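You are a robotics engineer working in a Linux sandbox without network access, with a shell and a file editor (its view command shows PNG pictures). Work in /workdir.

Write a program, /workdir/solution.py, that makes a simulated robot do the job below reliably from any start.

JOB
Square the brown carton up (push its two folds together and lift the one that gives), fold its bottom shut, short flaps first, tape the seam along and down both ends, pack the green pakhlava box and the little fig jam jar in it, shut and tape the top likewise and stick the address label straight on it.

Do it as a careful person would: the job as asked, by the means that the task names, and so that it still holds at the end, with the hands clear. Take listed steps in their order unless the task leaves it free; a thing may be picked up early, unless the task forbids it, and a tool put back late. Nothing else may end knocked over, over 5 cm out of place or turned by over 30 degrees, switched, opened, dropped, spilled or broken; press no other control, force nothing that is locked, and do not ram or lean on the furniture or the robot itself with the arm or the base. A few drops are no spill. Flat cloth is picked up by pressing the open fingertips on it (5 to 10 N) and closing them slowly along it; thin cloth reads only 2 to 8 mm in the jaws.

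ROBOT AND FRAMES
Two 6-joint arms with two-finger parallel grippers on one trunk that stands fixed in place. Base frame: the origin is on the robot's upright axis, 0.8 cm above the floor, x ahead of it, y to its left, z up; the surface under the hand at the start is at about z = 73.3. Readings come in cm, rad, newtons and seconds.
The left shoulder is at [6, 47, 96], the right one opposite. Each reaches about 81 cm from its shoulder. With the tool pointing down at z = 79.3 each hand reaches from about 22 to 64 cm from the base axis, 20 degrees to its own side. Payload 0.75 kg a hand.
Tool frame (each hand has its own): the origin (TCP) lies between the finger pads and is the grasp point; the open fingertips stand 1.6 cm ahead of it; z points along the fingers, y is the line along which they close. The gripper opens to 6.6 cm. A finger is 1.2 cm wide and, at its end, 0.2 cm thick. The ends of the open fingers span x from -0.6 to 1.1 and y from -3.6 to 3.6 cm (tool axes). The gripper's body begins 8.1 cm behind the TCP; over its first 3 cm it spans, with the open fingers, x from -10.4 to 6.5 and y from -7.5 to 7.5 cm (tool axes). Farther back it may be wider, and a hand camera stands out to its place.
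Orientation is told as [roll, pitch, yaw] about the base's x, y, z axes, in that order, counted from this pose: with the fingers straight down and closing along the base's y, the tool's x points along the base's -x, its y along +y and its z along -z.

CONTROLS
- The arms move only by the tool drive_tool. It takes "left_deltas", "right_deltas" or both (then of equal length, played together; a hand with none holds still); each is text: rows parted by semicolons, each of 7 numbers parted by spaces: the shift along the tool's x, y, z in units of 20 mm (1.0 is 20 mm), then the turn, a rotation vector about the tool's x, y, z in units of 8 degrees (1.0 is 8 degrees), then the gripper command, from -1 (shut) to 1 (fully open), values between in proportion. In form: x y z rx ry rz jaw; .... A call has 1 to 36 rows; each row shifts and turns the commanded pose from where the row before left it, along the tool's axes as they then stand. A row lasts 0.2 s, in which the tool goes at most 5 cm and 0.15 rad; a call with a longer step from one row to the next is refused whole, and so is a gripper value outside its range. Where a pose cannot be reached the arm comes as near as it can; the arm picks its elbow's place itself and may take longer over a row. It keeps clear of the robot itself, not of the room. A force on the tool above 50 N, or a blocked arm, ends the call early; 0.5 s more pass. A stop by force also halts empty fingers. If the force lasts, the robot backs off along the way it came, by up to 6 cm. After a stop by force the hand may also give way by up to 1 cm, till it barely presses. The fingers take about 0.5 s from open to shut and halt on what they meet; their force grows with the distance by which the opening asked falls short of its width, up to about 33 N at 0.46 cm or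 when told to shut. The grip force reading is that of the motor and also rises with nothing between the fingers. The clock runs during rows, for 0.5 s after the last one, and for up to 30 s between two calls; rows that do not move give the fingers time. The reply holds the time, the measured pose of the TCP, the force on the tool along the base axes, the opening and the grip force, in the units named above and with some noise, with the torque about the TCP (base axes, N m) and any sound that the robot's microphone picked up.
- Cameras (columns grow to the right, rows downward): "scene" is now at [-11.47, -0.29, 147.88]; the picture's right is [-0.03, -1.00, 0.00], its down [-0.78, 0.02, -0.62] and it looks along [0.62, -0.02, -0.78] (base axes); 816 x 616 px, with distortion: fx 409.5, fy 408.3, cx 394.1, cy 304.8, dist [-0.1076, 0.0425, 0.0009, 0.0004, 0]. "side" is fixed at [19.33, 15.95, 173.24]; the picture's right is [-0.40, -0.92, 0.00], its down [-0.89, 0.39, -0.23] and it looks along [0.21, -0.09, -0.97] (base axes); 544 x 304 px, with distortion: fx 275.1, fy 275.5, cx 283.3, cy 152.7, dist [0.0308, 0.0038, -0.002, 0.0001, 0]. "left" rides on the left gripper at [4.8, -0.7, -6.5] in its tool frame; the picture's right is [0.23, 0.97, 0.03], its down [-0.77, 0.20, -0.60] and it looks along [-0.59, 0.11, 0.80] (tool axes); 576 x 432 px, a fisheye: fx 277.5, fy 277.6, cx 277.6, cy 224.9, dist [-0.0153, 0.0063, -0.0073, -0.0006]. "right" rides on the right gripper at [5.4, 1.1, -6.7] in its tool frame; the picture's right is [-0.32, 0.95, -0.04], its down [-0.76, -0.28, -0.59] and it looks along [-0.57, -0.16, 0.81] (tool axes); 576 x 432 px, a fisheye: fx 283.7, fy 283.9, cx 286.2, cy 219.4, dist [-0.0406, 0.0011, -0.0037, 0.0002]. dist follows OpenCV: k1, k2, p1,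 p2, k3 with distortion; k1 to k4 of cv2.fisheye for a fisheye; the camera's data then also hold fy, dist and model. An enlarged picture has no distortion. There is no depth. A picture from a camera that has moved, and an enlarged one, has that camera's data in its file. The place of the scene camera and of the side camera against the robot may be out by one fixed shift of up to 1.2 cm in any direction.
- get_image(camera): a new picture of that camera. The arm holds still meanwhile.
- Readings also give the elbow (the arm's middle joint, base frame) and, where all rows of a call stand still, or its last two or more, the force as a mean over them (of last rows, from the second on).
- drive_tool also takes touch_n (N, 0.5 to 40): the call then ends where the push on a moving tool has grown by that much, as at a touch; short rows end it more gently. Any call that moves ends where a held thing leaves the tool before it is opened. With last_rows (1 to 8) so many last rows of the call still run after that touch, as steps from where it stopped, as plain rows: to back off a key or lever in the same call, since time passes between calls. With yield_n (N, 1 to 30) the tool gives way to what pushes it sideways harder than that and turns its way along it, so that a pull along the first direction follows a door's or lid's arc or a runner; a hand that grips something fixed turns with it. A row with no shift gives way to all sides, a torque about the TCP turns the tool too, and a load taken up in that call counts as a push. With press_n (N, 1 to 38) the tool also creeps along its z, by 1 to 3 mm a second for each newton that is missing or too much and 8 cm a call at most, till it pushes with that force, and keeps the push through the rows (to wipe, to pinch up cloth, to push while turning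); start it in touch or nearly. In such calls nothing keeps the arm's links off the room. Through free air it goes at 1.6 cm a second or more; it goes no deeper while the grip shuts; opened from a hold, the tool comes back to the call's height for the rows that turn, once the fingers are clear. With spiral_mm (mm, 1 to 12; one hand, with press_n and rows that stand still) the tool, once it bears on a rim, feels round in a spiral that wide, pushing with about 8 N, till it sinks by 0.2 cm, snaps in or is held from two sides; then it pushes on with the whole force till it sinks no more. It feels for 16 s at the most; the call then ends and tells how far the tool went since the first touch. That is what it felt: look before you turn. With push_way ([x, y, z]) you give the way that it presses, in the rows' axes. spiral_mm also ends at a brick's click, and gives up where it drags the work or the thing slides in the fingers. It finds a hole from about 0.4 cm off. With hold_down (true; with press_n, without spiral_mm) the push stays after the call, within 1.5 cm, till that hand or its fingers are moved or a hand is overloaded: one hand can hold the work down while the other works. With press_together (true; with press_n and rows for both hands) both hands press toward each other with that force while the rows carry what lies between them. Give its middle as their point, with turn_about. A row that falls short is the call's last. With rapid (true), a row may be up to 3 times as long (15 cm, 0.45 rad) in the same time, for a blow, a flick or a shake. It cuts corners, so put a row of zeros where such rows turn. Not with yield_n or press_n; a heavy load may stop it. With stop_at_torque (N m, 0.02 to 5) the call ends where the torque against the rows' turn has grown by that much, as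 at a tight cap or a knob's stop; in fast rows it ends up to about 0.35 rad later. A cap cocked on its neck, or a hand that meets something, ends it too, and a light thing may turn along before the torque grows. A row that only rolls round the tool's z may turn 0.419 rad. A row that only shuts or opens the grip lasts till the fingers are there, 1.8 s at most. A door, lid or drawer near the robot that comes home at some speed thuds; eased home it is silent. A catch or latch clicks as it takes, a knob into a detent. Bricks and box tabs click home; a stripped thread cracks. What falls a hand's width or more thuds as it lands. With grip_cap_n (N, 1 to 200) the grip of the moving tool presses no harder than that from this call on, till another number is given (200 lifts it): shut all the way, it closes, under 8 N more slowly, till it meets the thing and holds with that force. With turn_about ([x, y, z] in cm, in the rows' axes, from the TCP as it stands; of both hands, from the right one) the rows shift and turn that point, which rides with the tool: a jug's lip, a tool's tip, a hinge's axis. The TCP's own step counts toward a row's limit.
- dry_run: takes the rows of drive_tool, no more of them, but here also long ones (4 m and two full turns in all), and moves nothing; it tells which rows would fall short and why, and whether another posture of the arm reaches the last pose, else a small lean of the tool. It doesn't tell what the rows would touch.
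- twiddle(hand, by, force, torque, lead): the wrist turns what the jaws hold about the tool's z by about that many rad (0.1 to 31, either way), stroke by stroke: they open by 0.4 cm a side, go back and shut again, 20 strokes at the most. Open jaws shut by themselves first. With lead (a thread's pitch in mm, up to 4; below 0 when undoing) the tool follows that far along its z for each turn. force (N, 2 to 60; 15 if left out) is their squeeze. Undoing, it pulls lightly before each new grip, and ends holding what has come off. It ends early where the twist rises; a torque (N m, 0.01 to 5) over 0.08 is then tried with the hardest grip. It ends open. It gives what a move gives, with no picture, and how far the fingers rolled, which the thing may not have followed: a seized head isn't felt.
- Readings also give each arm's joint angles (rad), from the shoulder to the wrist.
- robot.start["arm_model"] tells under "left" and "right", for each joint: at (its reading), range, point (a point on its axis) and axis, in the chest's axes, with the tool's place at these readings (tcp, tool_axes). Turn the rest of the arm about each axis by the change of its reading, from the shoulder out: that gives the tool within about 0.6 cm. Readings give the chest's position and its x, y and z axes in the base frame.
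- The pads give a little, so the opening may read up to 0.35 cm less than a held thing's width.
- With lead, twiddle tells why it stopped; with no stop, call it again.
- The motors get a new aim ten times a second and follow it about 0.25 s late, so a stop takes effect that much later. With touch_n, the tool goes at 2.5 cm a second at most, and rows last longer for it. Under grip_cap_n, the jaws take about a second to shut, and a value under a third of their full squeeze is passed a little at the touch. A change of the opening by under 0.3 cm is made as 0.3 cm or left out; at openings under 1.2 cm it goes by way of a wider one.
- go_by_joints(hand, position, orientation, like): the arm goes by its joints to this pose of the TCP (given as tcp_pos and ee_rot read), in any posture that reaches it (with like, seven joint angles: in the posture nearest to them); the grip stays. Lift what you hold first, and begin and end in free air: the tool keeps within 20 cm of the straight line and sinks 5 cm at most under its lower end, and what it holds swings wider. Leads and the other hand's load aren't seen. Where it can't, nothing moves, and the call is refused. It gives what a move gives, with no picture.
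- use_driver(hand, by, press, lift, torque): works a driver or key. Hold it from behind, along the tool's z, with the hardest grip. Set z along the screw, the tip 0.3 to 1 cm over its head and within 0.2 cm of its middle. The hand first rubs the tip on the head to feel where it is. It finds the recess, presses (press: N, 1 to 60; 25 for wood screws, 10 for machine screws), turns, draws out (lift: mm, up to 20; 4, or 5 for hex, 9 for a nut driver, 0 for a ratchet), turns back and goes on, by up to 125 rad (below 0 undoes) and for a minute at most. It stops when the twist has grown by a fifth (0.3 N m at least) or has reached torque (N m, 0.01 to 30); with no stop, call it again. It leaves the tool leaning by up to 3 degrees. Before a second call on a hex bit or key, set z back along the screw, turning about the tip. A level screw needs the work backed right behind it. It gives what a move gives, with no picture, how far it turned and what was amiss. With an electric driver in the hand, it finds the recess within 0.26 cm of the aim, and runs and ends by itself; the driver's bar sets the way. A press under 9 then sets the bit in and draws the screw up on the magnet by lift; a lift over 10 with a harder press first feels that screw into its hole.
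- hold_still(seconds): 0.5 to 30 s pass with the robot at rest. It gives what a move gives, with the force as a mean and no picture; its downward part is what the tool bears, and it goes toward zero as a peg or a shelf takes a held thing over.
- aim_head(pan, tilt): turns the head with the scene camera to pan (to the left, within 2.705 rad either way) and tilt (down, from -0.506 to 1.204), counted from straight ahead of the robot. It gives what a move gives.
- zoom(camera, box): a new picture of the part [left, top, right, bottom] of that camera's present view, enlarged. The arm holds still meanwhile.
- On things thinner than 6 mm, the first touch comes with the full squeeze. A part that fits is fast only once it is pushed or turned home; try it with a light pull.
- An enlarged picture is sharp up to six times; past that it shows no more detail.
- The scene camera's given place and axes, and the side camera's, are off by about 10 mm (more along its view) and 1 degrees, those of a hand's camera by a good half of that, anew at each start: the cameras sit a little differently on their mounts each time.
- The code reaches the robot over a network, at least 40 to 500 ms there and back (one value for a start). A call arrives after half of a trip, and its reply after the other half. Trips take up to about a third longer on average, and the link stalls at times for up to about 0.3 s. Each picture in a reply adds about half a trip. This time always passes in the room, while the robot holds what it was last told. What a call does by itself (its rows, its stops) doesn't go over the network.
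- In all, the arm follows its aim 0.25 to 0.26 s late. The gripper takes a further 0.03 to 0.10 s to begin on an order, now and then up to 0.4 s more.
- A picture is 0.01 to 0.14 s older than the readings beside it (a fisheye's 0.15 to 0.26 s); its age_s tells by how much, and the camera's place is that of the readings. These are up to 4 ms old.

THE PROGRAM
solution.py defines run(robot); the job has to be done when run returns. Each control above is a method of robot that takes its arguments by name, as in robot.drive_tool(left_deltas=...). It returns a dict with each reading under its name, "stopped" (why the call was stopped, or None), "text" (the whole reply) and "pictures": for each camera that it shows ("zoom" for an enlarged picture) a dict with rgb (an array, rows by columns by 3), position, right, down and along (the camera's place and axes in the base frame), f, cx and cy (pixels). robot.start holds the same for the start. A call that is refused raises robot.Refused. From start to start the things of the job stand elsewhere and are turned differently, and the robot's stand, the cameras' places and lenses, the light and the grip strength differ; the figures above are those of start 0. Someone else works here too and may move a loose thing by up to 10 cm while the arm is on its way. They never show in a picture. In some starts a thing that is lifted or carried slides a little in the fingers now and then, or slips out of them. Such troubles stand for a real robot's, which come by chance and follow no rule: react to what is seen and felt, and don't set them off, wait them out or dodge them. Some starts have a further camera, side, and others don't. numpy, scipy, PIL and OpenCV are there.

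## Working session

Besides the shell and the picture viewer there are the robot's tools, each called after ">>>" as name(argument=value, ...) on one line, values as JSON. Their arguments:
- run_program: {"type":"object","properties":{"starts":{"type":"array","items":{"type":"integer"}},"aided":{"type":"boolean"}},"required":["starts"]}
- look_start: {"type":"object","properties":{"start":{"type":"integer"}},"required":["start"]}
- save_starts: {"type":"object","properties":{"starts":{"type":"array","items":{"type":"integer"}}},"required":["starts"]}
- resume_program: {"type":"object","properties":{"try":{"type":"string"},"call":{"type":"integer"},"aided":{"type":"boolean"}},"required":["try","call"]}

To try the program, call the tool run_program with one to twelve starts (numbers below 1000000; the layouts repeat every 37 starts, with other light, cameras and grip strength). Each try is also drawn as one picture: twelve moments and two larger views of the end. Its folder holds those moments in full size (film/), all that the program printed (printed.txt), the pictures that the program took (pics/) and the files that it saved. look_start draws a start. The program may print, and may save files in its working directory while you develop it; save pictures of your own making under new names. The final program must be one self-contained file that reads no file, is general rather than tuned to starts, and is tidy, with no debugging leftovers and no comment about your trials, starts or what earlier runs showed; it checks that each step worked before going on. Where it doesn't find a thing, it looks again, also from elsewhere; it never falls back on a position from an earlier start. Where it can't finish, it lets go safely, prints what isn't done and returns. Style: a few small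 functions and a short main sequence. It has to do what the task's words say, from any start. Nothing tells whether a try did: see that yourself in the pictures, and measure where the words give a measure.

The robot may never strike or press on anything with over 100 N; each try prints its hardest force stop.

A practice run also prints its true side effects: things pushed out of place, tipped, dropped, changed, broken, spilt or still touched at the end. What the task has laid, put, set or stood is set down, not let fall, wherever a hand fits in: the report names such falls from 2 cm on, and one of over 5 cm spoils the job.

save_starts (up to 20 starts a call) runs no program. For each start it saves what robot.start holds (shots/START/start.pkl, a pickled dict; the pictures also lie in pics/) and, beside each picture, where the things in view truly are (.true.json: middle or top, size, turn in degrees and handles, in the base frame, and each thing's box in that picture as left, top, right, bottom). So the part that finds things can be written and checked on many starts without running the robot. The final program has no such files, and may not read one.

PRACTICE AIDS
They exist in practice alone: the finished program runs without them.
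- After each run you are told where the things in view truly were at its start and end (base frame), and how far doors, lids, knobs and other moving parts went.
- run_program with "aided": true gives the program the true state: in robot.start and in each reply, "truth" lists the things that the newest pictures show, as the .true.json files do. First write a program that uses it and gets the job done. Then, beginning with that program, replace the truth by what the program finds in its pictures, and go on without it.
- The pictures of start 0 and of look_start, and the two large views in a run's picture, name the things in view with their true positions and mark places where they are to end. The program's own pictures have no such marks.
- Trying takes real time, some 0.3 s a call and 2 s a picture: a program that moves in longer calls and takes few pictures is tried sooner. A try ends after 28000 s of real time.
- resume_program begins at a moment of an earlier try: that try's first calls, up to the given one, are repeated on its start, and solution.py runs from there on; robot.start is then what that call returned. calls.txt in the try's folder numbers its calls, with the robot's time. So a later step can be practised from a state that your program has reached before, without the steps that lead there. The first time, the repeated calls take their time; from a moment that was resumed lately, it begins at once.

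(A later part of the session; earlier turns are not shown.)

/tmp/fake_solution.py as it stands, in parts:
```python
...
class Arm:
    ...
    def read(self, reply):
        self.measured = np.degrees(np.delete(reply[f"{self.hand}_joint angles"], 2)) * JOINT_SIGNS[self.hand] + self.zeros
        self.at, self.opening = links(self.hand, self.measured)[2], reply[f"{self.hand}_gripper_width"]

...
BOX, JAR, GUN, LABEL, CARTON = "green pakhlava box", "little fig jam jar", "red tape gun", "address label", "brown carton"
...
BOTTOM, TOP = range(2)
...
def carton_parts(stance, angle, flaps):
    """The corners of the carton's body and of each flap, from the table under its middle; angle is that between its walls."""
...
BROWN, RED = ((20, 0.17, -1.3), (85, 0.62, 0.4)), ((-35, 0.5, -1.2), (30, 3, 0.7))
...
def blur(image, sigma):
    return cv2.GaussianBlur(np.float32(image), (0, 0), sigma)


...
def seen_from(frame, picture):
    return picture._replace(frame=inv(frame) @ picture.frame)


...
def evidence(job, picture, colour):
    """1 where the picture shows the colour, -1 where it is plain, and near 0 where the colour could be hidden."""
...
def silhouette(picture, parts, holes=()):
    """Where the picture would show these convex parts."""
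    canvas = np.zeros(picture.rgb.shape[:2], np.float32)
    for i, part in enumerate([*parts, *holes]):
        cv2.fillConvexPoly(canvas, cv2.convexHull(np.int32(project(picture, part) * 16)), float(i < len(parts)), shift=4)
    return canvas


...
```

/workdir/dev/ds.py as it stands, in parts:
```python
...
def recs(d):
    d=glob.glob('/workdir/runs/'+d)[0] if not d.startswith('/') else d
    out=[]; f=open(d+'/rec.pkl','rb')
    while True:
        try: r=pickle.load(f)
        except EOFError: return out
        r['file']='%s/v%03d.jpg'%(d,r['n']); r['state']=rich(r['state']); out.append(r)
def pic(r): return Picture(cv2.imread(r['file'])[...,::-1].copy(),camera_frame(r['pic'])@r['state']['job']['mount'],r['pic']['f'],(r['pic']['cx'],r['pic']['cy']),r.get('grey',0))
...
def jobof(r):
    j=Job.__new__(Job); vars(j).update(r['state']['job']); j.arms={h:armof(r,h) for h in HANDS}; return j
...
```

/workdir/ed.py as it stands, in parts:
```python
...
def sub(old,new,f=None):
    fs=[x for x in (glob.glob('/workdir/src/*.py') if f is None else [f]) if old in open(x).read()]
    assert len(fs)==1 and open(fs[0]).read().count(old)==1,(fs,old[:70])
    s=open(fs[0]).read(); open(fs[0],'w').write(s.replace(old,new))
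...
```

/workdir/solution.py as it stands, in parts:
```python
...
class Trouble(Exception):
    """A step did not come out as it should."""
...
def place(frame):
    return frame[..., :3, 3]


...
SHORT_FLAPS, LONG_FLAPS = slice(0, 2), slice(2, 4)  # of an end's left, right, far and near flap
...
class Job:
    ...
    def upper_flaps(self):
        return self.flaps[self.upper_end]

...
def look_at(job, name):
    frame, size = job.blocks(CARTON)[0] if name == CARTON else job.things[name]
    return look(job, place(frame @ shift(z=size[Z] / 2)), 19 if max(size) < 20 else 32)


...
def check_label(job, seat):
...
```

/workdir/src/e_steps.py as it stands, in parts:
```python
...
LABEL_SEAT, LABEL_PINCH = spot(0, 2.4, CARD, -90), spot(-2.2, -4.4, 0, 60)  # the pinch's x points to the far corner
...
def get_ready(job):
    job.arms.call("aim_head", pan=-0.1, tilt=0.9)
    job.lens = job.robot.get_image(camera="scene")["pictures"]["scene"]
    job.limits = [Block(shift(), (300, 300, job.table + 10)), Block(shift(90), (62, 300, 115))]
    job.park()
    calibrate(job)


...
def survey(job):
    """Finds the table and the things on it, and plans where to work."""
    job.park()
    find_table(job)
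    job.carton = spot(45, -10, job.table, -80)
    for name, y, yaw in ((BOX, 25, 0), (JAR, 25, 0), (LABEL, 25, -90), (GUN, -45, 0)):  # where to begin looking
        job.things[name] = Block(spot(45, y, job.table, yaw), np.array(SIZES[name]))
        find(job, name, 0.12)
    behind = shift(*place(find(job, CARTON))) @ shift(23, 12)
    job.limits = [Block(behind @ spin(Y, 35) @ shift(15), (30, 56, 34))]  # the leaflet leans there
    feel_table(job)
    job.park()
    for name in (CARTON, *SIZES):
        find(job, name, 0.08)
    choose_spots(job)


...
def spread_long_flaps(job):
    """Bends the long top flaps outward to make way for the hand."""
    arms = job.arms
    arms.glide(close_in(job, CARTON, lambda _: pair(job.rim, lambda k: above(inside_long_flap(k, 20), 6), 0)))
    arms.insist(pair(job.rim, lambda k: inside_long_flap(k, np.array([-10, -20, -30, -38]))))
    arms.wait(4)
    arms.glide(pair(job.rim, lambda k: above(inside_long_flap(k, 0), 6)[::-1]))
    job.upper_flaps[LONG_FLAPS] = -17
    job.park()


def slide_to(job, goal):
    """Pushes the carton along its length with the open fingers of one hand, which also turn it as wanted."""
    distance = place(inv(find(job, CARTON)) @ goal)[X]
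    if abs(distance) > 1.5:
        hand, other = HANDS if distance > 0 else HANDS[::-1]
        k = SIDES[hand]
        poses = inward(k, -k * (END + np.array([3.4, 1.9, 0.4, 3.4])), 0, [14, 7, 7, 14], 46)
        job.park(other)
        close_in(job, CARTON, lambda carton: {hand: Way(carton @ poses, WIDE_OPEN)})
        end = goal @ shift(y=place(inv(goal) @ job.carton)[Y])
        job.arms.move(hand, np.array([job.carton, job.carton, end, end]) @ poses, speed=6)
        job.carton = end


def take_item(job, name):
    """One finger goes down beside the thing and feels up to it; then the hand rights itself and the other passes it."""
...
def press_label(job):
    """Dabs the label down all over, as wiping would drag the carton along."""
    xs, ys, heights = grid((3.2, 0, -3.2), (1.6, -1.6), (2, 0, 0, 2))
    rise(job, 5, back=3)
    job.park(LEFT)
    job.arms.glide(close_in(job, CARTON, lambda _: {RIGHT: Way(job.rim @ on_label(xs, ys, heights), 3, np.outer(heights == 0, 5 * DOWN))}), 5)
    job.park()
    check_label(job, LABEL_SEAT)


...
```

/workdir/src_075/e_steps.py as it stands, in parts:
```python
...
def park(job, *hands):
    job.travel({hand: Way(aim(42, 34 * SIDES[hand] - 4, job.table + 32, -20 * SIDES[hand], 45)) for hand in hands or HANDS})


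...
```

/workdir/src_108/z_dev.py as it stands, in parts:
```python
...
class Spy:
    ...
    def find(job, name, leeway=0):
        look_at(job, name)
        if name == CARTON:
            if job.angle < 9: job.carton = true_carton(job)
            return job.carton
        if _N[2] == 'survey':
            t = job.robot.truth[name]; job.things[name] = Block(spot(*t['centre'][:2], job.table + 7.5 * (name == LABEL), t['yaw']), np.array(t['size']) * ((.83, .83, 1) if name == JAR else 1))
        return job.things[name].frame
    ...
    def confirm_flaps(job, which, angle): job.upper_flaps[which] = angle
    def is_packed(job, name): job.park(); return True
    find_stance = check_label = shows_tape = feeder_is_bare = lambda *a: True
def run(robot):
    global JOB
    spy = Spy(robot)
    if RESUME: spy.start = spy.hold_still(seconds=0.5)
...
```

```bash
cd /workdir; for d in runs/*; do if [ -f $d/log.txt ] && grep -q "left the tool" $d/log.txt; then echo "$(basename $d): $(awk '/^STEP/{s=$2} /left the tool/ && !/^RETRY|FAILED/{print s" "$3";"}' $d/log.txt | tr '\n' ' ') $(tail -1 $d/log.txt | cut -c1-90)"; fi; done; sed -n 1,40p dev/ds.py | cut -c1-200
```

```text
069_start6: room rise:676;    END  [('green pakhla', [35.5, 30.1, 74.9], 38.0, 0), ('little fig j', [38.2, 18.6, 75.6]
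073_start19: room rise:717;    END bb=90 bf=90 bl=89 tb=90 tf=90 tl=90 tr=90 wl=89 [('green pakhla', [40.7, -2.4, 75.6]
077_start19: btape travel:388;    . 216 settle:412 r e=0.0,-0.0,-0.0 r0 F=0,-1,-4 w0.0
088_start19: jar rise:963;  DONE 461 t=1187
092_start41: ttape set_down:1244;  DONE 387 t=1002
092_start47: btape travel:395;  DONE 381 t=1033
098_start44: square rise:974;  FAILED square ValueError(Trouble('stopped in row 3 (right hand): the held thing left the t
100_start44: square bend_past_square:1107;  FAILED square ValueError(Trouble('stopped in row 4 (right hand): the held thing left the t
101_start44: square bend_past_square:1109;  FAILED square ValueError(Trouble('stopped in row 1 (right hand): the held thing left the t
103_start44: square bend_past_square:1110;  FAILED square ValueError(Trouble('stopped in row 3 (right hand): the held thing left the t
108_start74: ttape travel:395;  DONE 398 t=1141
108_start83: ttape travel:395;  DONE 387 t=1044
"""dataset helpers"""
import glob,pickle,sys,os
exec(''.join(open(f).read() for f in sorted(glob.glob('/workdir/src/[a-y]_*.py'))))
np.set_printoptions(precision=2,suppress=True,linewidth=200)
def rich(v):
    if isinstance(v, tuple) and len(v) == 2 and isinstance(v[0], str): return Load(*rich(v[1]))
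    if isinstance(v, tuple) and len(v) == 3 and isinstance(v[0], str): return Block(*v[1:])
    if isinstance(v, dict): return {k: rich(x) for k, x in v.items()}
    if isinstance(v, list): return [rich(x) for x in v]
    return v
def recs(d):
    d=glob.glob('/workdir/runs/'+d)[0] if not d.startswith('/') else d
    out=[]; f=open(d+'/rec.pkl','rb')
    while True:
        try: r=pickle.load(f)
        except EOFError: return out
        r['file']='%s/v%03d.jpg'%(d,r['n']); r['state']=rich(r['state']); out.append(r)
def pic(r): return Picture(cv2.imread(r['file'])[...,::-1].copy(),camera_frame(r['pic'])@r['state']['job']['mount'],r['pic']['f'],(r['pic']['cx'],r['pic']['cy']),r.get('grey',0))
def rectify(c,frame,w,h,res):
    i,j=np.meshgrid(np.arange(int(w*res)),np.arange(int(h*res)))
    uv=project(c,carried(frame,np.stack([i/res-w/2,h/2-j/res,0*i],-1))).astype(np.float32)
    return cv2.remap(np.ascontiguousarray(c.rgb),uv[...,0],uv[...,1],cv2.INTER_CUBIC)
def show(ims,cols,w=None,f='/workdir/m.png'):
    ims=[np.dstack([i]*3) if i.ndim==2 else i for i in ims]
    if w: ims=[cv2.resize(i,(w,int(w*i.shape[0]/i.shape[1])),interpolation=cv2.INTER_AREA) for i in ims]
    H,W=max(i.shape[0] for i in ims),max(i.shape[1] for i in ims); out=np.zeros((H*-(-len(ims)//cols),W*cols,3),np.uint8)
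    for k,i in enumerate(ims): out[k//cols*H:,k%cols*W:][:i.shape[0],:i.shape[1]]=i
    cv2.imwrite(f,out[...,::-1])
def F(v, n=1): return ','.join('%.*f' % (n, x) for x in v)
def FF(T): return F(place(T)) + '/%.0f' % yaw_of(T)
def armof(r,h):
    a=Arm.__new__(Arm); vars(a).update(r['state']['arms'][h]); return a
def jobof(r):
    j=Job.__new__(Job); vars(j).update(r['state']['job']); j.arms={h:armof(r,h) for h in HANDS}; return j
def true_state(r):
    """frame, angle, flaps of the carton in a record"""
    T=r['truth']; J=r['state']['job']; c=T[CARTON]; st=J['stance']; yaw=wrap(c['yaw']+70,180)-70
    th=([t['now'] for n,t in T.items() if n.endswith(('left wall','right wall'))]+[180-t['now'] for n,t in T.items() if n.endswith('back wall')]+[88])[0]
    fl=J['flaps'].copy()
    for e,en,order in((0,'bottom',('left','right','back','front')),(1,'top',('left','right','front','back'))):
```

```bash
cd /workdir && grep -n "def fpic" -A3 dev/ds.py | cut -c1-220; cat > /tmp/t.py <<'E'
exec(open('/workdir/dev/ds.py').read())
for d in sorted(glob.glob('/workdir/runs/108_*')+glob.glob('/workdir/runs/105_*')+glob.glob('/workdir/runs/092_*')):
    R=recs(d); out=[]
    un=[r for r in R if r['step']=='slide' and r['kind']==CARTON][:1]; sp=[r for r in R if r['kind']=='packed '+BOX][:1]
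    for r in un+sp:
        job=jobof(r); p=pic(r)._replace(grey=job.grey); p=p._replace(rgb=blur(p.rgb,1))
        if 'result' in r: job.carton=r['result'][1]
        signs=evidence(job,p,BROWN); p=seen_from(job.carton,p)
        def sil(far,near):
            f=job.flaps.copy(); f[TOP,2:]=far,near; return silhouette(p,carton_parts(job.stance,job.angle,f))
        sc=lambda *a: np.sum(sil(*a)*signs)
        tr=' '.join(n.split()[2][0]+'%d'%t['now'] for n,t in r['truth'].items() if n.endswith(('front top flap','back top flap')))
        out.append('far %6d near %6d both %6d (%s)'%(sc(-17,-8)-sc(0,-8),sc(-8,-17)-sc(-8,0),sc(-14,-14)-sc(0,0),tr))
    print(d[-11:],' | '.join(out))
E
python3 /tmp/t.py
```

```text
65:def fpic(r): P=pic(r); return P._replace(rgb=blur(np.float32(P.rgb),1))
66-def vjob(r):
67-    j=jobof(r); j.edge=r['edge']; j.table=r['table']; return j
092_start38 far  -3166 near   -573 both  -3206 (b0 f1) | far   4375 near    184 both   4283 (f-21 b-15)
092_start39 far  -5364 near   -566 both  -5165 (f1 b1) | far   3072 near    204 both   3645 (f-17 b-16)
092_start41 far  -3776 near   -584 both  -3777 (f1 b0) | far   3803 near    277 both   4407 (f-17 b-16)
092_start44 
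092_start47 far  -5052 near   -510 both  -4758 (f0 b0) | far   4448 near    217 both   4455 (f-21 b-16)
092_start50 far  -4760 near   -568 both  -4591 (f0 b0) | far   3086 near    231 both   3726 (f-18 b-16)
105_start38 far  -3395 near   -555 both  -3386 (f1 b0) | far   3826 near    248 both   4269 (f-20 b-16)
105_start40 far  -1912 near   -596 both  -2149 (f1 b0) | far   4795 near    198 both   4174 (f-22 b-16)
105_start42 far  -4734 near   -601 both  -4670 (f1 b1) | far   2809 near    176 both   3283 (f-17 b-17)
105_start44 far  -3945 near   -509 both  -3794 (f0 b0) | far   2840 near    231 both   3453 (f-16 b-17)
105_start45 far  -3654 near   -590 both  -3698 (f0 b0) | far   2848 near    -21 both   3160 (f-19 b-18)
105_start49 far  -4312 near   -603 both  -4246 (f1 b0) | far   3854 near    184 both   4440 (f-19 b-15)
108_start74 far  -3439 near   -564 both  -3376 (f1 b0) | far   4507 near    227 both   4113 (f-20 b-16)
108_start80 far  -4598 near   -596 both  -4545 (f1 b1) | far   3404 near    221 both   3981 (f-19 b-16)
108_start83 far  -2941 near   -579 both  -3046 (b1 f1) | far   3534 near    171 both   4073 (f-19 b-17)
108_start84 far  -5269 near   -593 both  -5045 (f0 b0) | far   3764 near     82 both   4267 (f-18 b-19)
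108_start85 far  -4563 near   -493 both  -4414 (f1 b1) | far   3339 near    117 both   3904 (f-18 b-16)
108_start88 far  -4364 near   -525 both  -4232 (f0 b1) | far   4470 near    188 both   4410 (f-21 b-16)
108_start90 far  -4779 near   -497 both  -4441 (b1 f1) | far   4570 near    251 both   4625 (f-20 b-17)
108_start92 far  -4021 near   -561 both  -4019 (f1 b1) | far   4124 near    268 both   4371 (f-20 b-16)
```

```bash
cd /workdir && for d in runs/108_* runs/105_* runs/092_*; do for s in spread tshort; do sed -n "/STEP $s /,\$p" $d/log.txt | grep -m1 "SEE carton" | awk '{printf "%s %s   ", $5, $8}'; done; done; echo; cat > /tmp/e.py <<'E'
from ed import *
sub("""    job.upper_flaps[LONG_FLAPS] = -17
    job.park()
""", """    job.upper_flaps[LONG_FLAPS] = -17
    if not is_spread(job):
        raise Trouble("the long flaps did not stay spread")
""")
sub("""        job.carton = end
""", """        job.carton = end
        if abs(place(inv(find(job, CARTON)) @ end)[X]) > 3:
            raise Trouble("the carton did not slide to its place")
""")
sub("""def is_packed(job, name):
    job.park()
    find(job, CARTON)
    picture = look_at(job, CARTON)
""", """def clear_view(job):
    \"\"\"A picture of the carton with the arms out of the way.\"\"\"
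    job.park()
    find(job, CARTON)
    return look_at(job, CARTON)


def is_spread(job):
    picture = clear_view(job)
    spread, upright = (silhouette(seen_from(job.carton, picture), carton_parts(job.stance, job.angle, flaps))
                       for flaps in (job.flaps, np.maximum(job.flaps, 0)))
    return np.sum((spread - upright) * evidence(job, picture, BROWN)) > 0


def is_packed(job, name):
    picture = clear_view(job)
""")
sub("""    find(job, CARTON)
    picture = seen_from(job.rim, look_at(job, CARTON))
    card =""", """    picture = clear_view(job)
    picture = seen_from(job.rim, picture)
    card =""")
sub("""    job.park()
    check_label(job, LABEL_SEAT)""", """    check_label(job, LABEL_SEAT)""")
E
PYTHONPATH=. python3 /tmp/e.py; sed -i 's/    def is_packed(job, name): job.park(); return True/&\n    def is_spread(job): job.park(); return True/' src/z_dev.py; ./fk.sh 0 5 | cut -c1-200; python3 build.py final; python3 -m pyflakes solution.py 2>&1 | head; awk 'length>150' solution.py | wc -l; grep -n -i "truth\|pickle\|open(\|start [0-9]\|trial\|debug" solution.py; sed -n 285,297p src/e_steps.py
```

```text
q1.76 0.6,-0.3,0.0/0   q1.58 -0.4,-0.3,0.0/0   q1.55 0.6,-0.0,0.0/-1   q1.62 -0.4,-0.4,0.0/2   q1.87 0.6,0.6,0.0/-0   q1.46 -0.4,-0.6,0.0/2   q1.72 0.4,0.4,0.0/-1   q1.67 -0.5,-0.9,0.0/1   q1.42 0.6,0.3,0.0/1   q1.61 -0.2,-0.5,0.0/2   q1.56 0.5,0.0,0.0/-0   q1.63 0.3,-0.6,0.0/-1   q1.61 0.5,0.1,0.0/1   q1.53 -0.2,-1.3,0.0/1   q1.80 0.8,0.1,0.0/-0   q1.65 -0.3,-0.5,0.0/1   q1.58 0.3,-0.0,0.0/-1   q1.47 -0.6,-0.2,0.0/-0   q1.88 0.4,0.0,0.0/-0   q1.43 -0.1,-0.2,0.0/-0   q1.89 0.5,0.2,0.0/-1   q1.63 -0.0,-0.8,0.0/-1   q1.60 0.4,0.3,0.0/-1   q1.63 -0.3,-0.5,0.0/1   q1.80 0.5,0.0,0.0/0   q1.41 -0.5,-0.2,0.0/-1   q1.76 0.6,0.1,0.0/-0   q1.59 -0.0,-0.7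,0.0/-0   q1.63 0.5,0.3,0.0/-0   q1.50 -0.4,-0.3,0.0/0   q1.62 0.9,0.0,0.0/0   q1.60 -0.2,-0.3,0.0/-0   q1.62 0.6,0.1,0.0/-1   q1.53 -0.5,-0.3,0.0/1   q1.69 0.3,0.3,0.0/-1   q1.61 -0.0,-0.4,0.0/-1   q1.38 0.4,-0.0,0.0/-0   q1.63 0.0,0.0,0.0/-0   
0 work 43.0,-14.0/-59 pack 35.8,-2.0/-59 edge 31.5,-5.0/0| DONE 354 t=759 ready.r.q4=0 lay.both.gap=-2.8
5 work 40.0,-12.0/-56 pack 34.4,-3.7/-56 edge 25.6,-5.0/0| DONE 347 t=739 ready.r.q4=0 square.l.q5=0 jar.l.q3=0 lay.both.gap=-2.8
python3.13: No module named pyflakes
0
    arms.move(LEFT, tube @ [*at_fold(1, [-END - 2, -END - 6], [4.5, 19], 38), *above(on_tube(1, POISED), 3)],
              push=np.outer([0, 0, 0, 14], DOWN), speed=12)
    arms.move(RIGHT, [arms[RIGHT].at @ shift(z=-5), *tube @ above(on_tube(-1, POISED), 3)], AJAR + 1.5, np.outer([0, 0, 5], DOWN))
    arms.glide({LEFT: Way(arms[LEFT].pose @ shift(z=[0, 0, -9]), push=np.outer([10, 4, 0], DOWN)), RIGHT: Way(arms[RIGHT].pose, push=14 * DOWN)})
    arms.move(RIGHT, tube @ on_tube(-1, [112, 124, 135]), push=np.outer([12, 9, 6], DOWN), speed=6)
    arms.wait(15)
    arms.move(RIGHT, tube @ on_tube(-1, [124, 112, 100, 90]), speed=4)
    rise(job, 0, RIGHT, back=8)


def square_up(job):
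    find(job, CARTON)
    if job.angle < 76:
```

```bash
cd /workdir && python3 - <<'E'
import ast,re,collections
s=open('solution.py').read(); t=ast.parse(s)
names=[n.name for n in ast.walk(t) if isinstance(n,(ast.FunctionDef,ast.ClassDef))]+[n.id for a in t.body if isinstance(a,ast.Assign) for x in a.targets for n in ast.walk(x) if isinstance(n,ast.Name)]
print('unused:',[n for n in set(names) if len(re.findall(r'\b%s\b'%n,s))<2])
for f in ast.walk(t):
    if isinstance(f,ast.FunctionDef):
        st={n.id for n in ast.walk(f) if isinstance(n,ast.Name) and isinstance(n.ctx,ast.Store)}; ld={n.id for n in ast.walk(f) if isinstance(n,ast.Name) and isinstance(n.ctx,ast.Load)}
        if st-ld-{'_'}: print(f.name, st-ld)
print(len(s.split('\n')))
E
rm -rf src_109; cp -r src src_109; cp solution.py final_109.py
```

```text
unused: []
balls {'elbow'}
1532
```

>>> run_program(starts=[20,21,22,23,24,25])

```text
start 20: the program ran to its end; ended at 1062 s after 391 calls; force stops 0; side effects: none; picture: runs/109_start20/film.png
truly, at the start (base frame, cm): brown carton middle [41.3, -11.3, 73.7], turned -73.0 degrees; green pakhlava box middle [35.5, 32.9, 75.2], turned -3.0 degrees; brown carton inside top [37.0, -12.6, 81.4], turned -73.0 degrees; little fig jam jar middle [39.5, 18.9, 76.1], turned -81.0 degrees; address label middle [55.5, 20.3, 81.0], turned -70.0 degrees; brown carton left bottom flap middle [32.1, -10.5, 74.3], turned to 0.0 degrees (shut 90.0, open 0.0); brown carton front bottom flap middle [32.8, -13.9, 73.7], turned to 0.0 degrees (shut 90.0, open 0.0); brown carton left wall middle [40.2, -7.9, 74.3], turned to 2.0 degrees (shut 90.0, open 0.0); brown carton left top flap middle [48.3, -5.4, 74.3], turned to 0.0 degrees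 (shut 90.0, open 0.0); brown carton front top flap middle [49.8, -8.6, 73.7], turned to 0.0 degrees (shut 90.0, open 0.0); brown carton back bottom flap middle [37.3, -28.2, 74.6], turned to 0.0 degrees (shut 90.0, open 0.0); label feeder middle [57.9, 21.1, 77.3], turned -70.0 degrees; brown carton back wall middle [45.8, -25.6, 74.6], turned to 178.0 degrees (shut 90.0, open 0.0); brown carton back top flap middle [54.3, -22.9, 74.6], turned to 0.0 degrees (shut 90.0, open 0.0)
truly, at the end (base frame, cm): brown carton middle [49.4, -9.8, 78.8], turned -57.0 degrees; green pakhlava box middle [41.3, -11.0, 75.9], turned -57.0 degrees; brown carton inside top [42.9, -13.9, 74.3], turned -57.0 degrees; little fig jam jar middle [46.8, -19.7, 76.8], turned -95.0 degrees; address label middle [45.4, -13.2, 84.0], turned -145.0 degrees; brown carton right top flap middle [46.8, -20.1, 83.4], turned to 90.0 degrees (shut 90.0, open 0.0); red tape gun middle [42.7, -44.1, 76.4], turned 14.0 degrees; brown carton back top flap middle [39.6, -16.0, 83.8], turned to 90.2 degrees (shut 90.0, open 0.0); brown carton right wall middle [48.9, -23.4, 78.8], turned to 90.0 degrees (shut 90.0, open 0.0); label feeder middle [57.9, 21.1, 77.3], turned -70.0 degrees; brown carton back wall middle [36.4, -18.0, 78.8], turned to 90.0 degrees (shut 90.0, open 0.0); brown carton front top flap middle [46.1, -11.9, 83.8], turned to 90.3 degrees (shut 90.0, open 0.0); brown carton left top flap middle [38.9, -7.7, 83.4], turned to 90.0 degrees (shut 90.0, open 0.0); brown carton back bottom flap middle [39.6, -16.0, 73.7], turned to 90.0 degrees (shut 90.0, open 0.0); brown carton front bottom flap middle [46.1, -11.9, 73.7], turned to 90.0 degrees (shut 90.0, open 0.0); brown carton left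 wall middle [36.8, -4.5, 78.8], turned to 90.0 degrees (shut 90.0, open 0.0)
truly, parts that move: brown carton left bottom flap turns from 90 (shut) to 0 (open) degrees: 0 at the start, 0 to 117.8 on the way, 89.7 at the end; brown carton front bottom flap turns from 90 (shut) to 0 (open) degrees: 0 at the start, -2.4 to 90.3 on the way, 90 at the end; brown carton left wall turns from 90 (shut) to 0 (open) degrees: 2 at the start, 2 to 135 on the way, 90 at the end; brown carton left top flap turns from 90 (shut) to 0 (open) degrees: 0 at the start, 0 to 117.6 on the way, 90 at the end; brown carton front top flap turns from 90 (shut) to 0 (open) degrees: 0 at the start, -46.1 to 90.3 on the way, 90.3 at the end; brown carton back bottom flap turns from 90 (shut) to 0 (open) degrees: 0 at the start, -1.8 to 90.3 on the way, 90 at the end; brown carton back wall turns from 90 (shut) to 0 (open) degrees: 178 at the start, 45 to 178 on the way, 90 at the end; brown carton back top flap turns from 90 (shut) to 0 (open) degrees: 0 at the start, -33.2 to 90.3 on the way, 90.2 at the end
The carton is packed, taped at both ends and labelled.

start 21: the program ran to its end; ended at 1094 s after 446 calls; force stops 2, the hardest at 50 N; side effects: none; picture: runs/109_start21/film.png
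truly, at the start (base frame, cm): brown carton middle [47.4, -15.6, 74.0], turned -106.0 degrees; green pakhlava box middle [37.4, 21.2, 75.6], turned -1.0 degrees; brown carton inside top [43.1, -14.4, 81.7], turned -106.0 degrees; little fig jam jar middle [35.3, 10.2, 76.4], turned -99.0 degrees; address label middle [56.9, 21.5, 81.4], turned -91.0 degrees; brown carton back bottom flap middle [34.7, -27.6, 75.0], turned to 0.0 degrees (shut 90.0, open 0.0); brown carton front bottom flap middle [38.8, -13.1, 74.0], turned to 0.0 degrees (shut 90.0, open 0.0); brown carton left bottom flap middle [40.2, -9.9, 74.7], turned to 0.0 degrees (shut 90.0, open 0.0); brown carton back wall middle [43.3, -30.0, 75.0], turned to 178.0 degrees (shut 90.0, open 0.0); brown carton left wall middle [48.4, -12.2, 74.7], turned to 2.0 degrees (shut 90.0, open 0.0); label feeder middle [59.5, 21.4, 77.6], turned -91.0 degrees; brown carton back top flap middle [51.8, -32.4, 75.0], turned to 0.0 degrees (shut 90.0, open 0.0); brown carton front top flap middle [55.9, -18.0, 74.0], turned to 0.0 degrees (shut 90.0, open 0.0); brown carton left top flap middle [56.5, -14.5, 74.7], turned to 0.0 degrees (shut 90.0, open 0.0)
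truly, at the end (base frame, cm): brown carton middle [30.8, -15.4, 86.5], turned -53.0 degrees; green pakhlava box middle [37.4, 21.2, 75.6], turned -1.0 degrees; brown carton inside top [37.0, -10.8, 91.0], turned -53.0 degrees; little fig jam jar middle [33.1, 11.9, 76.4], turned -95.0 degrees; address label middle [57.1, 23.7, 81.4], turned -100.0 degrees; brown carton right bottom flap middle [41.4, -16.7, 91.2], turned to 90.0 degrees (shut 90.0, open 0.0); brown carton right wall middle [43.7, -19.8, 86.5], turned to 90.1 degrees (shut 90.0, open 0.0); brown carton front bottom flap middle [33.9, -13.1, 91.6], turned to 90.3 degrees (shut 90.0, open 0.0); brown carton back bottom flap middle [40.1, -8.5, 91.6], turned to 90.3 degrees (shut 90.0, open 0.0); brown carton right top flap middle [43.6, -19.8, 78.0], turned to 0.2 degrees (shut 90.0, open 0.0); label feeder middle [59.7, 23.2, 77.6], turned -100.0 degrees; red tape gun middle [54.6, -54.9, 76.8], turned 2.0 degrees; brown carton left bottom flap middle [32.6, -4.9, 91.2], turned to 90.0 degrees (shut 90.0, open 0.0); brown carton back wall middle [43.2, -6.2, 86.5], turned to 89.9 degrees (shut 90.0, open 0.0); brown carton front top flap middle [30.9, -15.4, 77.6], turned to 0.9 degrees (shut 90.0, open 0.0); brown carton left wall middle [30.3, -1.8, 86.5], turned to 90.1 degrees (shut 90.0, open 0.0)
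truly, parts that move: brown carton back bottom flap turns from 90 (shut) to 0 (open) degrees: 0 at the start, 0 to 90.3 on the way, 90.3 at the end; brown carton front bottom flap turns from 90 (shut) to 0 (open) degrees: 0 at the start, -0.4 to 90.3 on the way, 90.3 at the end; brown carton left bottom flap turns from 90 (shut) to 0 (open) degrees: 0 at the start, -0.1 to 115.2 on the way, 90 at the end; brown carton back wall turns from 90 (shut) to 0 (open) degrees: 178 at the start, 45 to 178 on the way, 89.9 at the end; brown carton left wall turns from 90 (shut) to 0 (open) degrees: 2 at the start, 2 to 135 on the way, 90.1 at the end; brown carton back top flap turns from 90 (shut) to 0 (open) degrees: 0 at the start, -2 to 3 on the way, 1.5 at the end; brown carton front top flap turns from 90 (shut) to 0 (open) degrees: 0 at the start, -0.9 to 4.4 on the way, 0.9 at the end; brown carton left top flap turns from 90 (shut) to 0 (open) degrees: 0 at the start, -0.8 to 0.1 on the way, -0.7 at the end
Stopped: a pose was out of reach. Not done: lay it on its side; stand it upright; slide it toward the goods; open it wide; pack the green pakhlava box; pack the little fig jam jar; slide it back; fold the top's short flaps; crease the top's far flap; crease the top's near flap; press the top shut; tape the top; take the label; lay it on the carton; press it down.

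start 22: the program ran to its end; ended at 986 s after 378 calls; force stops 0; side effects: none; picture: runs/109_start22/film.png
truly, at the start (base frame, cm): brown carton middle [37.3, 1.8, 74.3], turned -82.0 degrees; green pakhlava box middle [32.4, 34.6, 75.9], turned -5.0 degrees; brown carton inside top [32.8, 1.1, 82.0], turned -82.0 degrees; little fig jam jar middle [36.2, 23.3, 76.8], turned -109.0 degrees; address label middle [51.3, 27.8, 81.7], turned -69.0 degrees; label feeder middle [53.8, 28.7, 77.9], turned -69.0 degrees; brown carton left bottom flap middle [28.3, 4.0, 75.0], turned to 0.0 degrees (shut 90.0, open 0.0); brown carton front bottom flap middle [28.5, 0.5, 74.3], turned to 0.0 degrees (shut 90.0, open 0.0); brown carton left wall middle [36.8, 5.3, 75.0], turned to 2.0 degrees (shut 90.0, open 0.0); brown carton back bottom flap middle [30.6, -14.3, 75.3], turned to 0.0 degrees (shut 90.0, open 0.0); brown carton back wall middle [39.4, -13.1, 75.3], turned to 178.0 degrees (shut 90.0, open 0.0); brown carton left top flap middle [45.2, 6.5, 75.0], turned to 0.0 degrees (shut 90.0, open 0.0); brown carton front top flap middle [46.0, 3.0, 74.3], turned to 0.0 degrees (shut 90.0, open 0.0); brown carton back top flap middle [48.2, -11.8, 75.3], turned to 0.0 degrees (shut 90.0, open 0.0)
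truly, at the end (base frame, cm): brown carton middle [45.7, -9.3, 79.4], turned -56.0 degrees; green pakhlava box middle [37.7, -10.9, 76.5], turned -55.0 degrees; brown carton inside top [39.4, -13.6, 75.0], turned -56.0 degrees; little fig jam jar middle [43.6, -19.9, 77.5], turned -120.0 degrees; address label middle [41.7, -12.7, 84.7], turned -145.0 degrees; brown carton right top flap middle [43.5, -19.7, 84.1], turned to 90.0 degrees (shut 90.0, open 0.0); red tape gun middle [49.2, -39.1, 77.1], turned 75.0 degrees; brown carton right wall middle [45.6, -22.9, 79.4], turned to 90.2 degrees (shut 90.0, open 0.0); label feeder middle [53.8, 28.7, 77.9], turned -69.0 degrees; brown carton back top flap middle [36.2, -15.7, 84.5], turned to 90.2 degrees (shut 90.0, open 0.0); brown carton front top flap middle [42.6, -11.5, 84.5], turned to 90.3 degrees (shut 90.0, open 0.0); brown carton back wall middle [33.0, -17.9, 79.4], turned to 89.8 degrees (shut 90.0, open 0.0); brown carton left top flap middle [35.2, -7.5, 84.1], turned to 90.0 degrees (shut 90.0, open 0.0); brown carton back bottom flap middle [36.2, -15.7, 74.3], turned to 90.0 degrees (shut 90.0, open 0.0); brown carton front bottom flap middle [42.6, -11.5, 74.3], turned to 90.0 degrees (shut 90.0, open 0.0); brown carton left wall middle [33.1, -4.4, 79.4], turned to 90.2 degrees (shut 90.0, open 0.0)
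truly, parts that move: brown carton left bottom flap turns from 90 (shut) to 0 (open) degrees: 0 at the start, 0 to 114.6 on the way, 89.7 at the end; brown carton front bottom flap turns from 90 (shut) to 0 (open) degrees: 0 at the start, -5.1 to 90.3 on the way, 90 at the end; brown carton left wall turns from 90 (shut) to 0 (open) degrees: 2 at the start, 2 to 135 on the way, 90.2 at the end; brown carton back bottom flap turns from 90 (shut) to 0 (open) degrees: 0 at the start, -4.8 to 90.3 on the way, 90 at the end; brown carton back wall turns from 90 (shut) to 0 (open) degrees: 178 at the start, 45 to 178 on the way, 89.8 at the end; brown carton left top flap turns from 90 (shut) to 0 (open) degrees: 0 at the start, 0 to 116 on the way, 90 at the end; brown carton front top flap turns from 90 (shut) to 0 (open) degrees: 0 at the start, -39.3 to 90.3 on the way, 90.3 at the end; brown carton back top flap turns from 90 (shut) to 0 (open) degrees: 0 at the start, -33.6 to 90.3 on the way, 90.2 at the end
The carton is packed, taped at both ends and labelled.

start 23: the program ran to its end; ended at 1110 s after 442 calls; force stops 0; side effects: none; picture: runs/109_start23/film.png
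truly, at the start (base frame, cm): brown carton middle [38.2, -12.2, 74.4], turned -86.0 degrees; green pakhlava box middle [39.5, 27.7, 76.0], turned 5.0 degrees; brown carton inside top [33.8, -12.5, 82.1], turned -86.0 degrees; little fig jam jar middle [42.4, 11.6, 76.7], turned -65.0 degrees; address label middle [59.6, 16.9, 81.8], turned -68.0 degrees; brown carton left bottom flap middle [29.5, -9.3, 75.1], turned to 0.0 degrees (shut 90.0, open 0.0); brown carton left wall middle [38.0, -8.7, 75.1], turned to 2.0 degrees (shut 90.0, open 0.0); brown carton front bottom flap middle [29.4, -12.8, 74.4], turned to 0.0 degrees (shut 90.0, open 0.0); brown carton left top flap middle [46.4, -8.0, 75.1], turned to 0.0 degrees (shut 90.0, open 0.0); brown carton front top flap middle [47.1, -11.5, 74.4], turned to 0.0 degrees (shut 90.0, open 0.0); brown carton back bottom flap middle [30.5, -27.8, 75.4], turned to 0.0 degrees (shut 90.0, open 0.0); brown carton back wall middle [39.3, -27.1, 75.4], turned to 178.0 degrees (shut 90.0, open 0.0); brown carton back top flap middle [48.2, -26.4, 75.4], turned to 0.0 degrees (shut 90.0, open 0.0); label feeder middle [62.0, 17.9, 78.0], turned -68.0 degrees; red tape gun middle [44.1, -49.0, 77.2], turned 21.0 degrees
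truly, at the end (base frame, cm): brown carton middle [46.5, -9.2, 79.5], turned -57.0 degrees; green pakhlava box middle [38.4, -10.8, 76.6], turned -58.0 degrees; brown carton inside top [40.1, -13.4, 75.1], turned -57.0 degrees; little fig jam jar middle [44.3, -19.3, 77.4], turned -17.0 degrees; address label middle [42.4, -13.0, 84.8], turned -147.0 degrees; brown carton right top flap middle [44.1, -19.5, 84.2], turned to 90.0 degrees (shut 90.0, open 0.0); red tape gun middle [44.2, -48.4, 77.2], turned 21.0 degrees; brown carton right wall middle [46.2, -22.8, 79.5], turned to 90.1 degrees (shut 90.0, open 0.0); brown carton back top flap middle [36.8, -15.5, 84.6], turned to 90.2 degrees (shut 90.0, open 0.0); brown carton front top flap middle [43.3, -11.3, 84.6], turned to 90.3 degrees (shut 90.0, open 0.0); brown carton back wall middle [33.6, -17.6, 79.5], turned to 89.9 degrees (shut 90.0, open 0.0); label feeder middle [62.0, 17.9, 78.0], turned -68.0 degrees; brown carton left top flap middle [36.0, -7.2, 84.2], turned to 90.0 degrees (shut 90.0, open 0.0); brown carton back bottom flap middle [36.8, -15.5, 74.4], turned to 90.0 degrees (shut 90.0, open 0.0); brown carton front bottom flap middle [43.3, -11.3, 74.4], turned to 90.0 degrees (shut 90.0, open 0.0); brown carton left wall middle [34.0, -4.0, 79.5], turned to 90.1 degrees (shut 90.0, open 0.0)
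truly, parts that move: brown carton left bottom flap turns from 90 (shut) to 0 (open) degrees: 0 at the start, 0 to 114.9 on the way, 89.7 at the end; brown carton left wall turns from 90 (shut) to 0 (open) degrees: 2 at the start, 2 to 135 on the way, 90.1 at the end; brown carton front bottom flap turns from 90 (shut) to 0 (open) degrees: 0 at the start, -1.8 to 90.3 on the way, 90 at the end; brown carton left top flap turns from 90 (shut) to 0 (open) degrees: 0 at the start, 0 to 114.6 on the way, 90 at the end; brown carton front top flap turns from 90 (shut) to 0 (open) degrees: 0 at the start, -39.8 to 90.3 on the way, 90.3 at the end; brown carton back bottom flap turns from 90 (shut) to 0 (open) degrees: 0 at the start, -1.7 to 90.3 on the way, 90 at the end; brown carton back wall turns from 90 (shut) to 0 (open) degrees: 178 at the start, 45 to 178 on the way, 89.9 at the end; brown carton back top flap turns from 90 (shut) to 0 (open) degrees: 0 at the start, -32.2 to 90.3 on the way, 90.2 at the end
The carton is packed, taped at both ends and labelled.

start 24: the program ran to its end; ended at 916 s after 363 calls; force stops 0; side effects: none; picture: runs/109_start24/film.png
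truly, at the start (base frame, cm): brown carton middle [38.6, -3.4, 74.5], turned -85.0 degrees; green pakhlava box middle [34.1, 32.9, 76.0], turned -3.0 degrees; brown carton inside top [34.2, -3.8, 82.2], turned -85.0 degrees; little fig jam jar middle [34.9, 19.4, 76.7], turned -89.0 degrees; address label middle [47.2, 26.4, 81.8], turned -88.0 degrees; brown carton left bottom flap middle [29.9, -0.6, 75.1], turned to 0.0 degrees (shut 90.0, open 0.0); brown carton front bottom flap middle [29.8, -4.2, 74.5], turned to 0.0 degrees (shut 90.0, open 0.0); brown carton left wall middle [38.3, 0.1, 75.1], turned to 2.0 degrees (shut 90.0, open 0.0); label feeder middle [49.8, 26.5, 78.1], turned -88.0 degrees; brown carton back bottom flap middle [31.1, -19.1, 75.4], turned to 0.0 degrees (shut 90.0, open 0.0); brown carton back wall middle [39.9, -18.4, 75.4], turned to 178.0 degrees (shut 90.0, open 0.0); brown carton left top flap middle [46.8, 0.8, 75.1], turned to 0.0 degrees (shut 90.0, open 0.0); brown carton front top flap middle [47.5, -2.7, 74.5], turned to 0.0 degrees (shut 90.0, open 0.0); brown carton back top flap middle [48.8, -17.6, 75.4], turned to 0.0 degrees (shut 90.0, open 0.0)
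truly, at the end (base frame, cm): brown carton middle [49.7, -7.6, 79.6], turned -57.0 degrees; green pakhlava box middle [41.6, -9.3, 76.7], turned -57.0 degrees; brown carton inside top [43.2, -11.8, 75.1], turned -57.0 degrees; little fig jam jar middle [47.1, -17.7, 77.4], turned -103.0 degrees; address label middle [46.1, -11.0, 84.8], turned -145.0 degrees; brown carton right top flap middle [47.2, -18.0, 84.2], turned to 90.0 degrees (shut 90.0, open 0.0); label feeder middle [49.8, 26.5, 78.1], turned -88.0 degrees; red tape gun middle [49.0, -44.9, 77.2], turned -18.0 degrees; brown carton back top flap middle [39.9, -13.9, 84.6], turned to 90.2 degrees (shut 90.0, open 0.0); brown carton right wall middle [49.2, -21.2, 79.6], turned to 89.8 degrees (shut 90.0, open 0.0); brown carton back wall middle [36.7, -16.0, 79.6], turned to 90.2 degrees (shut 90.0, open 0.0); brown carton front top flap middle [46.4, -9.7, 84.6], turned to 90.3 degrees (shut 90.0, open 0.0); brown carton left top flap middle [39.2, -5.6, 84.2], turned to 90.0 degrees (shut 90.0, open 0.0); brown carton back bottom flap middle [39.9, -13.9, 74.5], turned to 90.0 degrees (shut 90.0, open 0.0); brown carton left wall middle [37.1, -2.4, 79.6], turned to 89.8 degrees (shut 90.0, open 0.0); brown carton front bottom flap middle [46.4, -9.7, 74.5], turned to 90.0 degrees (shut 90.0, open 0.0)
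truly, parts that move: brown carton left bottom flap turns from 90 (shut) to 0 (open) degrees: 0 at the start, 0 to 112.5 on the way, 89.7 at the end; brown carton front bottom flap turns from 90 (shut) to 0 (open) degrees: 0 at the start, -0.9 to 90.3 on the way, 90 at the end; brown carton left wall turns from 90 (shut) to 0 (open) degrees: 2 at the start, 2 to 135 on the way, 89.8 at the end; brown carton back bottom flap turns from 90 (shut) to 0 (open) degrees: 0 at the start, -0.7 to 90.3 on the way, 90 at the end; brown carton back wall turns from 90 (shut) to 0 (open) degrees: 178 at the start, 45 to 178 on the way, 90.2 at the end; brown carton left top flap turns from 90 (shut) to 0 (open) degrees: 0 at the start, 0 to 114 on the way, 90 at the end; brown carton front top flap turns from 90 (shut) to 0 (open) degrees: 0 at the start, -38.8 to 90.3 on the way, 90.3 at the end; brown carton back top flap turns from 90 (shut) to 0 (open) degrees: 0 at the start, -36.9 to 90.3 on the way, 90.2 at the end
The carton is packed, taped at both ends and labelled.

start 25: the program ran to its end; ended at 940 s after 374 calls; force stops 0; side effects: none; picture: runs/109_start25/film.png
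truly, at the start (base frame, cm): brown carton middle [48.3, -3.8, 74.6], turned -98.0 degrees; green pakhlava box middle [42.9, 28.8, 76.2], turned -14.0 degrees; brown carton inside top [43.9, -3.2, 82.3], turned -98.0 degrees; little fig jam jar middle [35.3, 15.6, 77.0], turned -102.0 degrees; address label middle [56.6, 22.7, 81.9], turned -87.0 degrees; brown carton front bottom flap middle [39.5, -2.6, 74.6], turned to 0.0 degrees (shut 90.0, open 0.0); brown carton left bottom flap middle [40.4, 0.9, 75.3], turned to 0.0 degrees (shut 90.0, open 0.0); brown carton back bottom flap middle [37.5, -17.4, 75.5], turned to 0.0 degrees (shut 90.0, open 0.0); brown carton right bottom flap middle [37.4, -20.9, 74.9], turned to -0.0 degrees (shut 90.0, open 0.0); brown carton left wall middle [48.8, -0.3, 75.3], turned to 2.0 degrees (shut 90.0, open 0.0); brown carton back wall middle [46.3, -18.6, 75.5], turned to 178.0 degrees (shut 90.0, open 0.0); label feeder middle [59.2, 22.9, 78.2], turned -87.0 degrees; brown carton front top flap middle [57.1, -5.0, 74.6], turned to 0.0 degrees (shut 90.0, open 0.0); brown carton left top flap middle [57.2, -1.5, 75.3], turned to 0.0 degrees (shut 90.0, open 0.0); brown carton back top flap middle [55.1, -19.8, 75.5], turned to 0.0 degrees (shut 90.0, open 0.0)
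truly, at the end (base frame, cm): brown carton middle [47.6, -9.9, 79.7], turned -56.0 degrees; green pakhlava box middle [39.2, -11.4, 76.8], turned -57.0 degrees; brown carton inside top [41.2, -14.2, 75.2], turned -56.0 degrees; little fig jam jar middle [45.3, -20.1, 77.7], turned -114.0 degrees; address label middle [43.0, -13.6, 84.9], turned -146.0 degrees; brown carton right top flap middle [45.2, -20.3, 84.3], turned to 90.0 degrees (shut 90.0, open 0.0); brown carton back top flap middle [37.9, -16.3, 84.7], turned to 90.2 degrees (shut 90.0, open 0.0); brown carton right wall middle [47.3, -23.5, 79.7], turned to 89.9 degrees (shut 90.0, open 0.0); red tape gun middle [53.4, -51.1, 77.3], turned 42.0 degrees; brown carton back wall middle [34.8, -18.4, 79.7], turned to 90.1 degrees (shut 90.0, open 0.0); brown carton front top flap middle [44.4, -12.0, 84.7], turned to 90.3 degrees (shut 90.0, open 0.0); label feeder middle [59.2, 22.9, 78.2], turned -87.0 degrees; brown carton left top flap middle [37.1, -8.0, 84.3], turned to 90.0 degrees (shut 90.0, open 0.0); brown carton back bottom flap middle [37.9, -16.3, 74.6], turned to 90.0 degrees (shut 90.0, open 0.0); brown carton front bottom flap middle [44.4, -12.0, 74.6], turned to 90.0 degrees (shut 90.0, open 0.0); brown carton left wall middle [35.0, -4.9, 79.7], turned to 89.9 degrees (shut 90.0, open 0.0)
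truly, parts that move: brown carton front bottom flap turns from 90 (shut) to 0 (open) degrees: 0 at the start, -5.9 to 90.3 on the way, 90 at the end; brown carton left bottom flap turns from 90 (shut) to 0 (open) degrees: 0 at the start, 0 to 114.4 on the way, 89.7 at the end; brown carton back bottom flap turns from 90 (shut) to 0 (open) degrees: 0 at the start, -6.9 to 90.3 on the way, 90 at the end; brown carton right bottom flap turns from 90 (shut) to 0 (open) degrees: -0 at the start, -0 to 113.3 on the way, 89.7 at the end; brown carton left wall turns from 90 (shut) to 0 (open) degrees: 2 at the start, 2 to 135 on the way, 89.9 at the end; brown carton back wall turns from 90 (shut) to 0 (open) degrees: 178 at the start, 45 to 178 on the way, 90.1 at the end; brown carton front top flap turns from 90 (shut) to 0 (open) degrees: 0 at the start, -37.6 to 90.3 on the way, 90.3 at the end; brown carton left top flap turns from 90 (shut) to 0 (open) degrees: 0 at the start, 0 to 118.4 on the way, 90 at the end
The carton is packed, taped at both ends and labelled.
```

```bash
cd /workdir; ls runs/109_start21/ runs/109_start21/film | tr '\n' ' '; ls runs/109_start21/pics | grep png | tr '\n' ' ' | sed 's/_zoom.png//g'; echo; awk '{printf "%s:%d%s ", $1, $2, substr($4,1,1)}' runs/109_start21/calls.txt | cut -d' ' -f140- | cut -c1-3000; grep -v "drive_tool$\|zoom$\|go_by_joints$\|hold_still$" runs/109_start21/calls.txt | cut -c1-200
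```

```text
runs/109_start21/: calls.txt film film.png pics printed.txt solution.py  runs/109_start21/film: 00_0s.png 01_34s.png 02_75s.png 03_117s.png 04_174s.png 05_259s.png 06_366s.png 07_511s.png 08_709s.png 09_833s.png 10_977s.png 11_1094s.png 000_left.png 000_right.png 000_scene.png 000_side.png 002_scene.png 010 011 015 016 020 021 023 024 028 029 032 033 035 036 039 040 043 044 045 046 047 048 061 062 064 065 066 068 069 073 086 087 090 105 112 113 116 131 132 139 154 155 162 179 180 183 189 190 192 193 195 207 208 209 212 223 224 225 227 236 237 238 240 251 252 255 260 263 264 266 290 292 293 297 298 301 305 308 309 312 335 337 338 343 344 346 350 358 359 361 381 383 384 386 389 390 393 397 400 401 403 426 429 430 432 433 441 445 446 447 453 457 458 460 466 470 471 472 478 482 483 484 490 
140:327d 141:330d 142:345h 143:349d 144:351d 145:351z 146:355z 147:365d 148:365z 149:371d 150:372d 151:378d 152:379d 153:381d 154:382z 155:388z 156:390z 157:392z 158:401d 159:401z 160:405d 161:406d 162:407d 163:408d 164:410d 165:411d 166:413d 167:413d 168:420h 169:423d 170:423z 171:425z 172:426z 173:433d 174:433z 175:438d 176:440d 177:441d 178:444d 179:447d 180:450d 181:455h 182:456d 183:459d 184:459z 185:461z 186:461z 187:465d 188:465z 189:469d 190:470d 191:474d 192:477d 193:482h 194:483d 195:486d 196:486z 197:489z 198:489z 199:495d 200:495z 201:498d 202:500d 203:501d 204:502d 205:503d 206:504d 207:510h 208:512d 209:515d 210:515z 211:517z 212:527d 213:529d 214:529z 215:534d 216:535d 217:541d 218:541z 219:551d 220:553d 221:553z 222:555z 223:557d 224:557z 225:558d 226:560d 227:564d 228:566d 229:571d 230:577d 231:585d 232:588d 233:590d 234:593d 235:594d 236:596d 237:598d 238:599d 239:605d 240:607d 241:615d 242:617d 243:620d 244:621d 245:622d 246:622z 247:627d 248:628z 249:630z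 250:632d 251:634d 252:636d 253:636z 254:638z 255:643d 256:643z 257:648d 258:650d 259:655d 260:656z 261:666d 262:669d 263:669z 264:671z 265:673d 266:673z 267:674d 268:676d 269:681d 270:683d 271:688d 272:693d 273:701d 274:704d 275:706d 276:709d 277:710d 278:712d 279:714d 280:715d 281:721d 282:723d 283:731d 284:733d 285:736d 286:737d 287:738d 288:739z 289:744d 290:744z 291:746z 292:749d 293:750d 294:752d 295:752z 296:754z 297:760d 298:760z 299:765d 300:767d 301:773d 302:773z 303:782d 304:784g 305:785d 306:786g 307:787d 308:790d 309:790z 310:792z 311:794d 312:794z 313:796d 314:798d 315:802d 316:804d 317:811d 318:817d 319:824d 320:828d 321:829d 322:832d 323:834d 324:839d 325:841d 326:849d 327:851d 328:853d 329:854d 330:856d 331:856z 332:861d 333:861z 334:864z 335:866d 336:866z 337:868d 338:870d 339:870z 340:872z 341:878d 342:878z 343:883d 344:884d 345:890d 346:890z 347:900d 348:902d 349:902z 350:904z 351:906d 352:906z 353:907d 354:909d 355:914d 356:916d 357:921d 358:926d 359:934d 360:937d 361:939d 362:942d 363:943d 364:945d 365:947d 366:948d 367:954d 368:957d 369:965d 370:967d 371:969d 372:970d 373:972d 374:972z 375:977d 376:977z 377:979z 378:982d 379:982z 380:982z 381:987d 382:988g 383:989d 384:990g 385:991d 386:999d 387:1000d 388:1000z 389:1003d 390:1005d 391:1006d 392:1006z 393:1010z 394:1012z 395:1015d 396:1016g 397:1017d 398:1018g 399:1019d 400:1019z 401:1022d 402:1024d 403:1025d 404:1025z 405:1029z 406:1031z 407:1034d 408:1035g 409:1036d 410:1037g 411:1038d 412:1038z 413:1041d 414:1042d 415:1044d 416:1044z 417:1048z 418:1050z 419:1053d 420:1054g 421:1054d 422:1055g 423:1056d 424:1056z 425:1059d 426:1061d 427:1062d 428:1062z 429:1066z 430:1068z 431:1071d 432:1072g 433:1073d 434:1074g 435:1075d 436:1075z 437:1078d 438:1079d 439:1081d 440:1083d 441:1084g 442:1085d 443:1087d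 444:1092d 445:1093g 446:1094d 
1 1.2 s aim_head
2 1.3 s get_image
```

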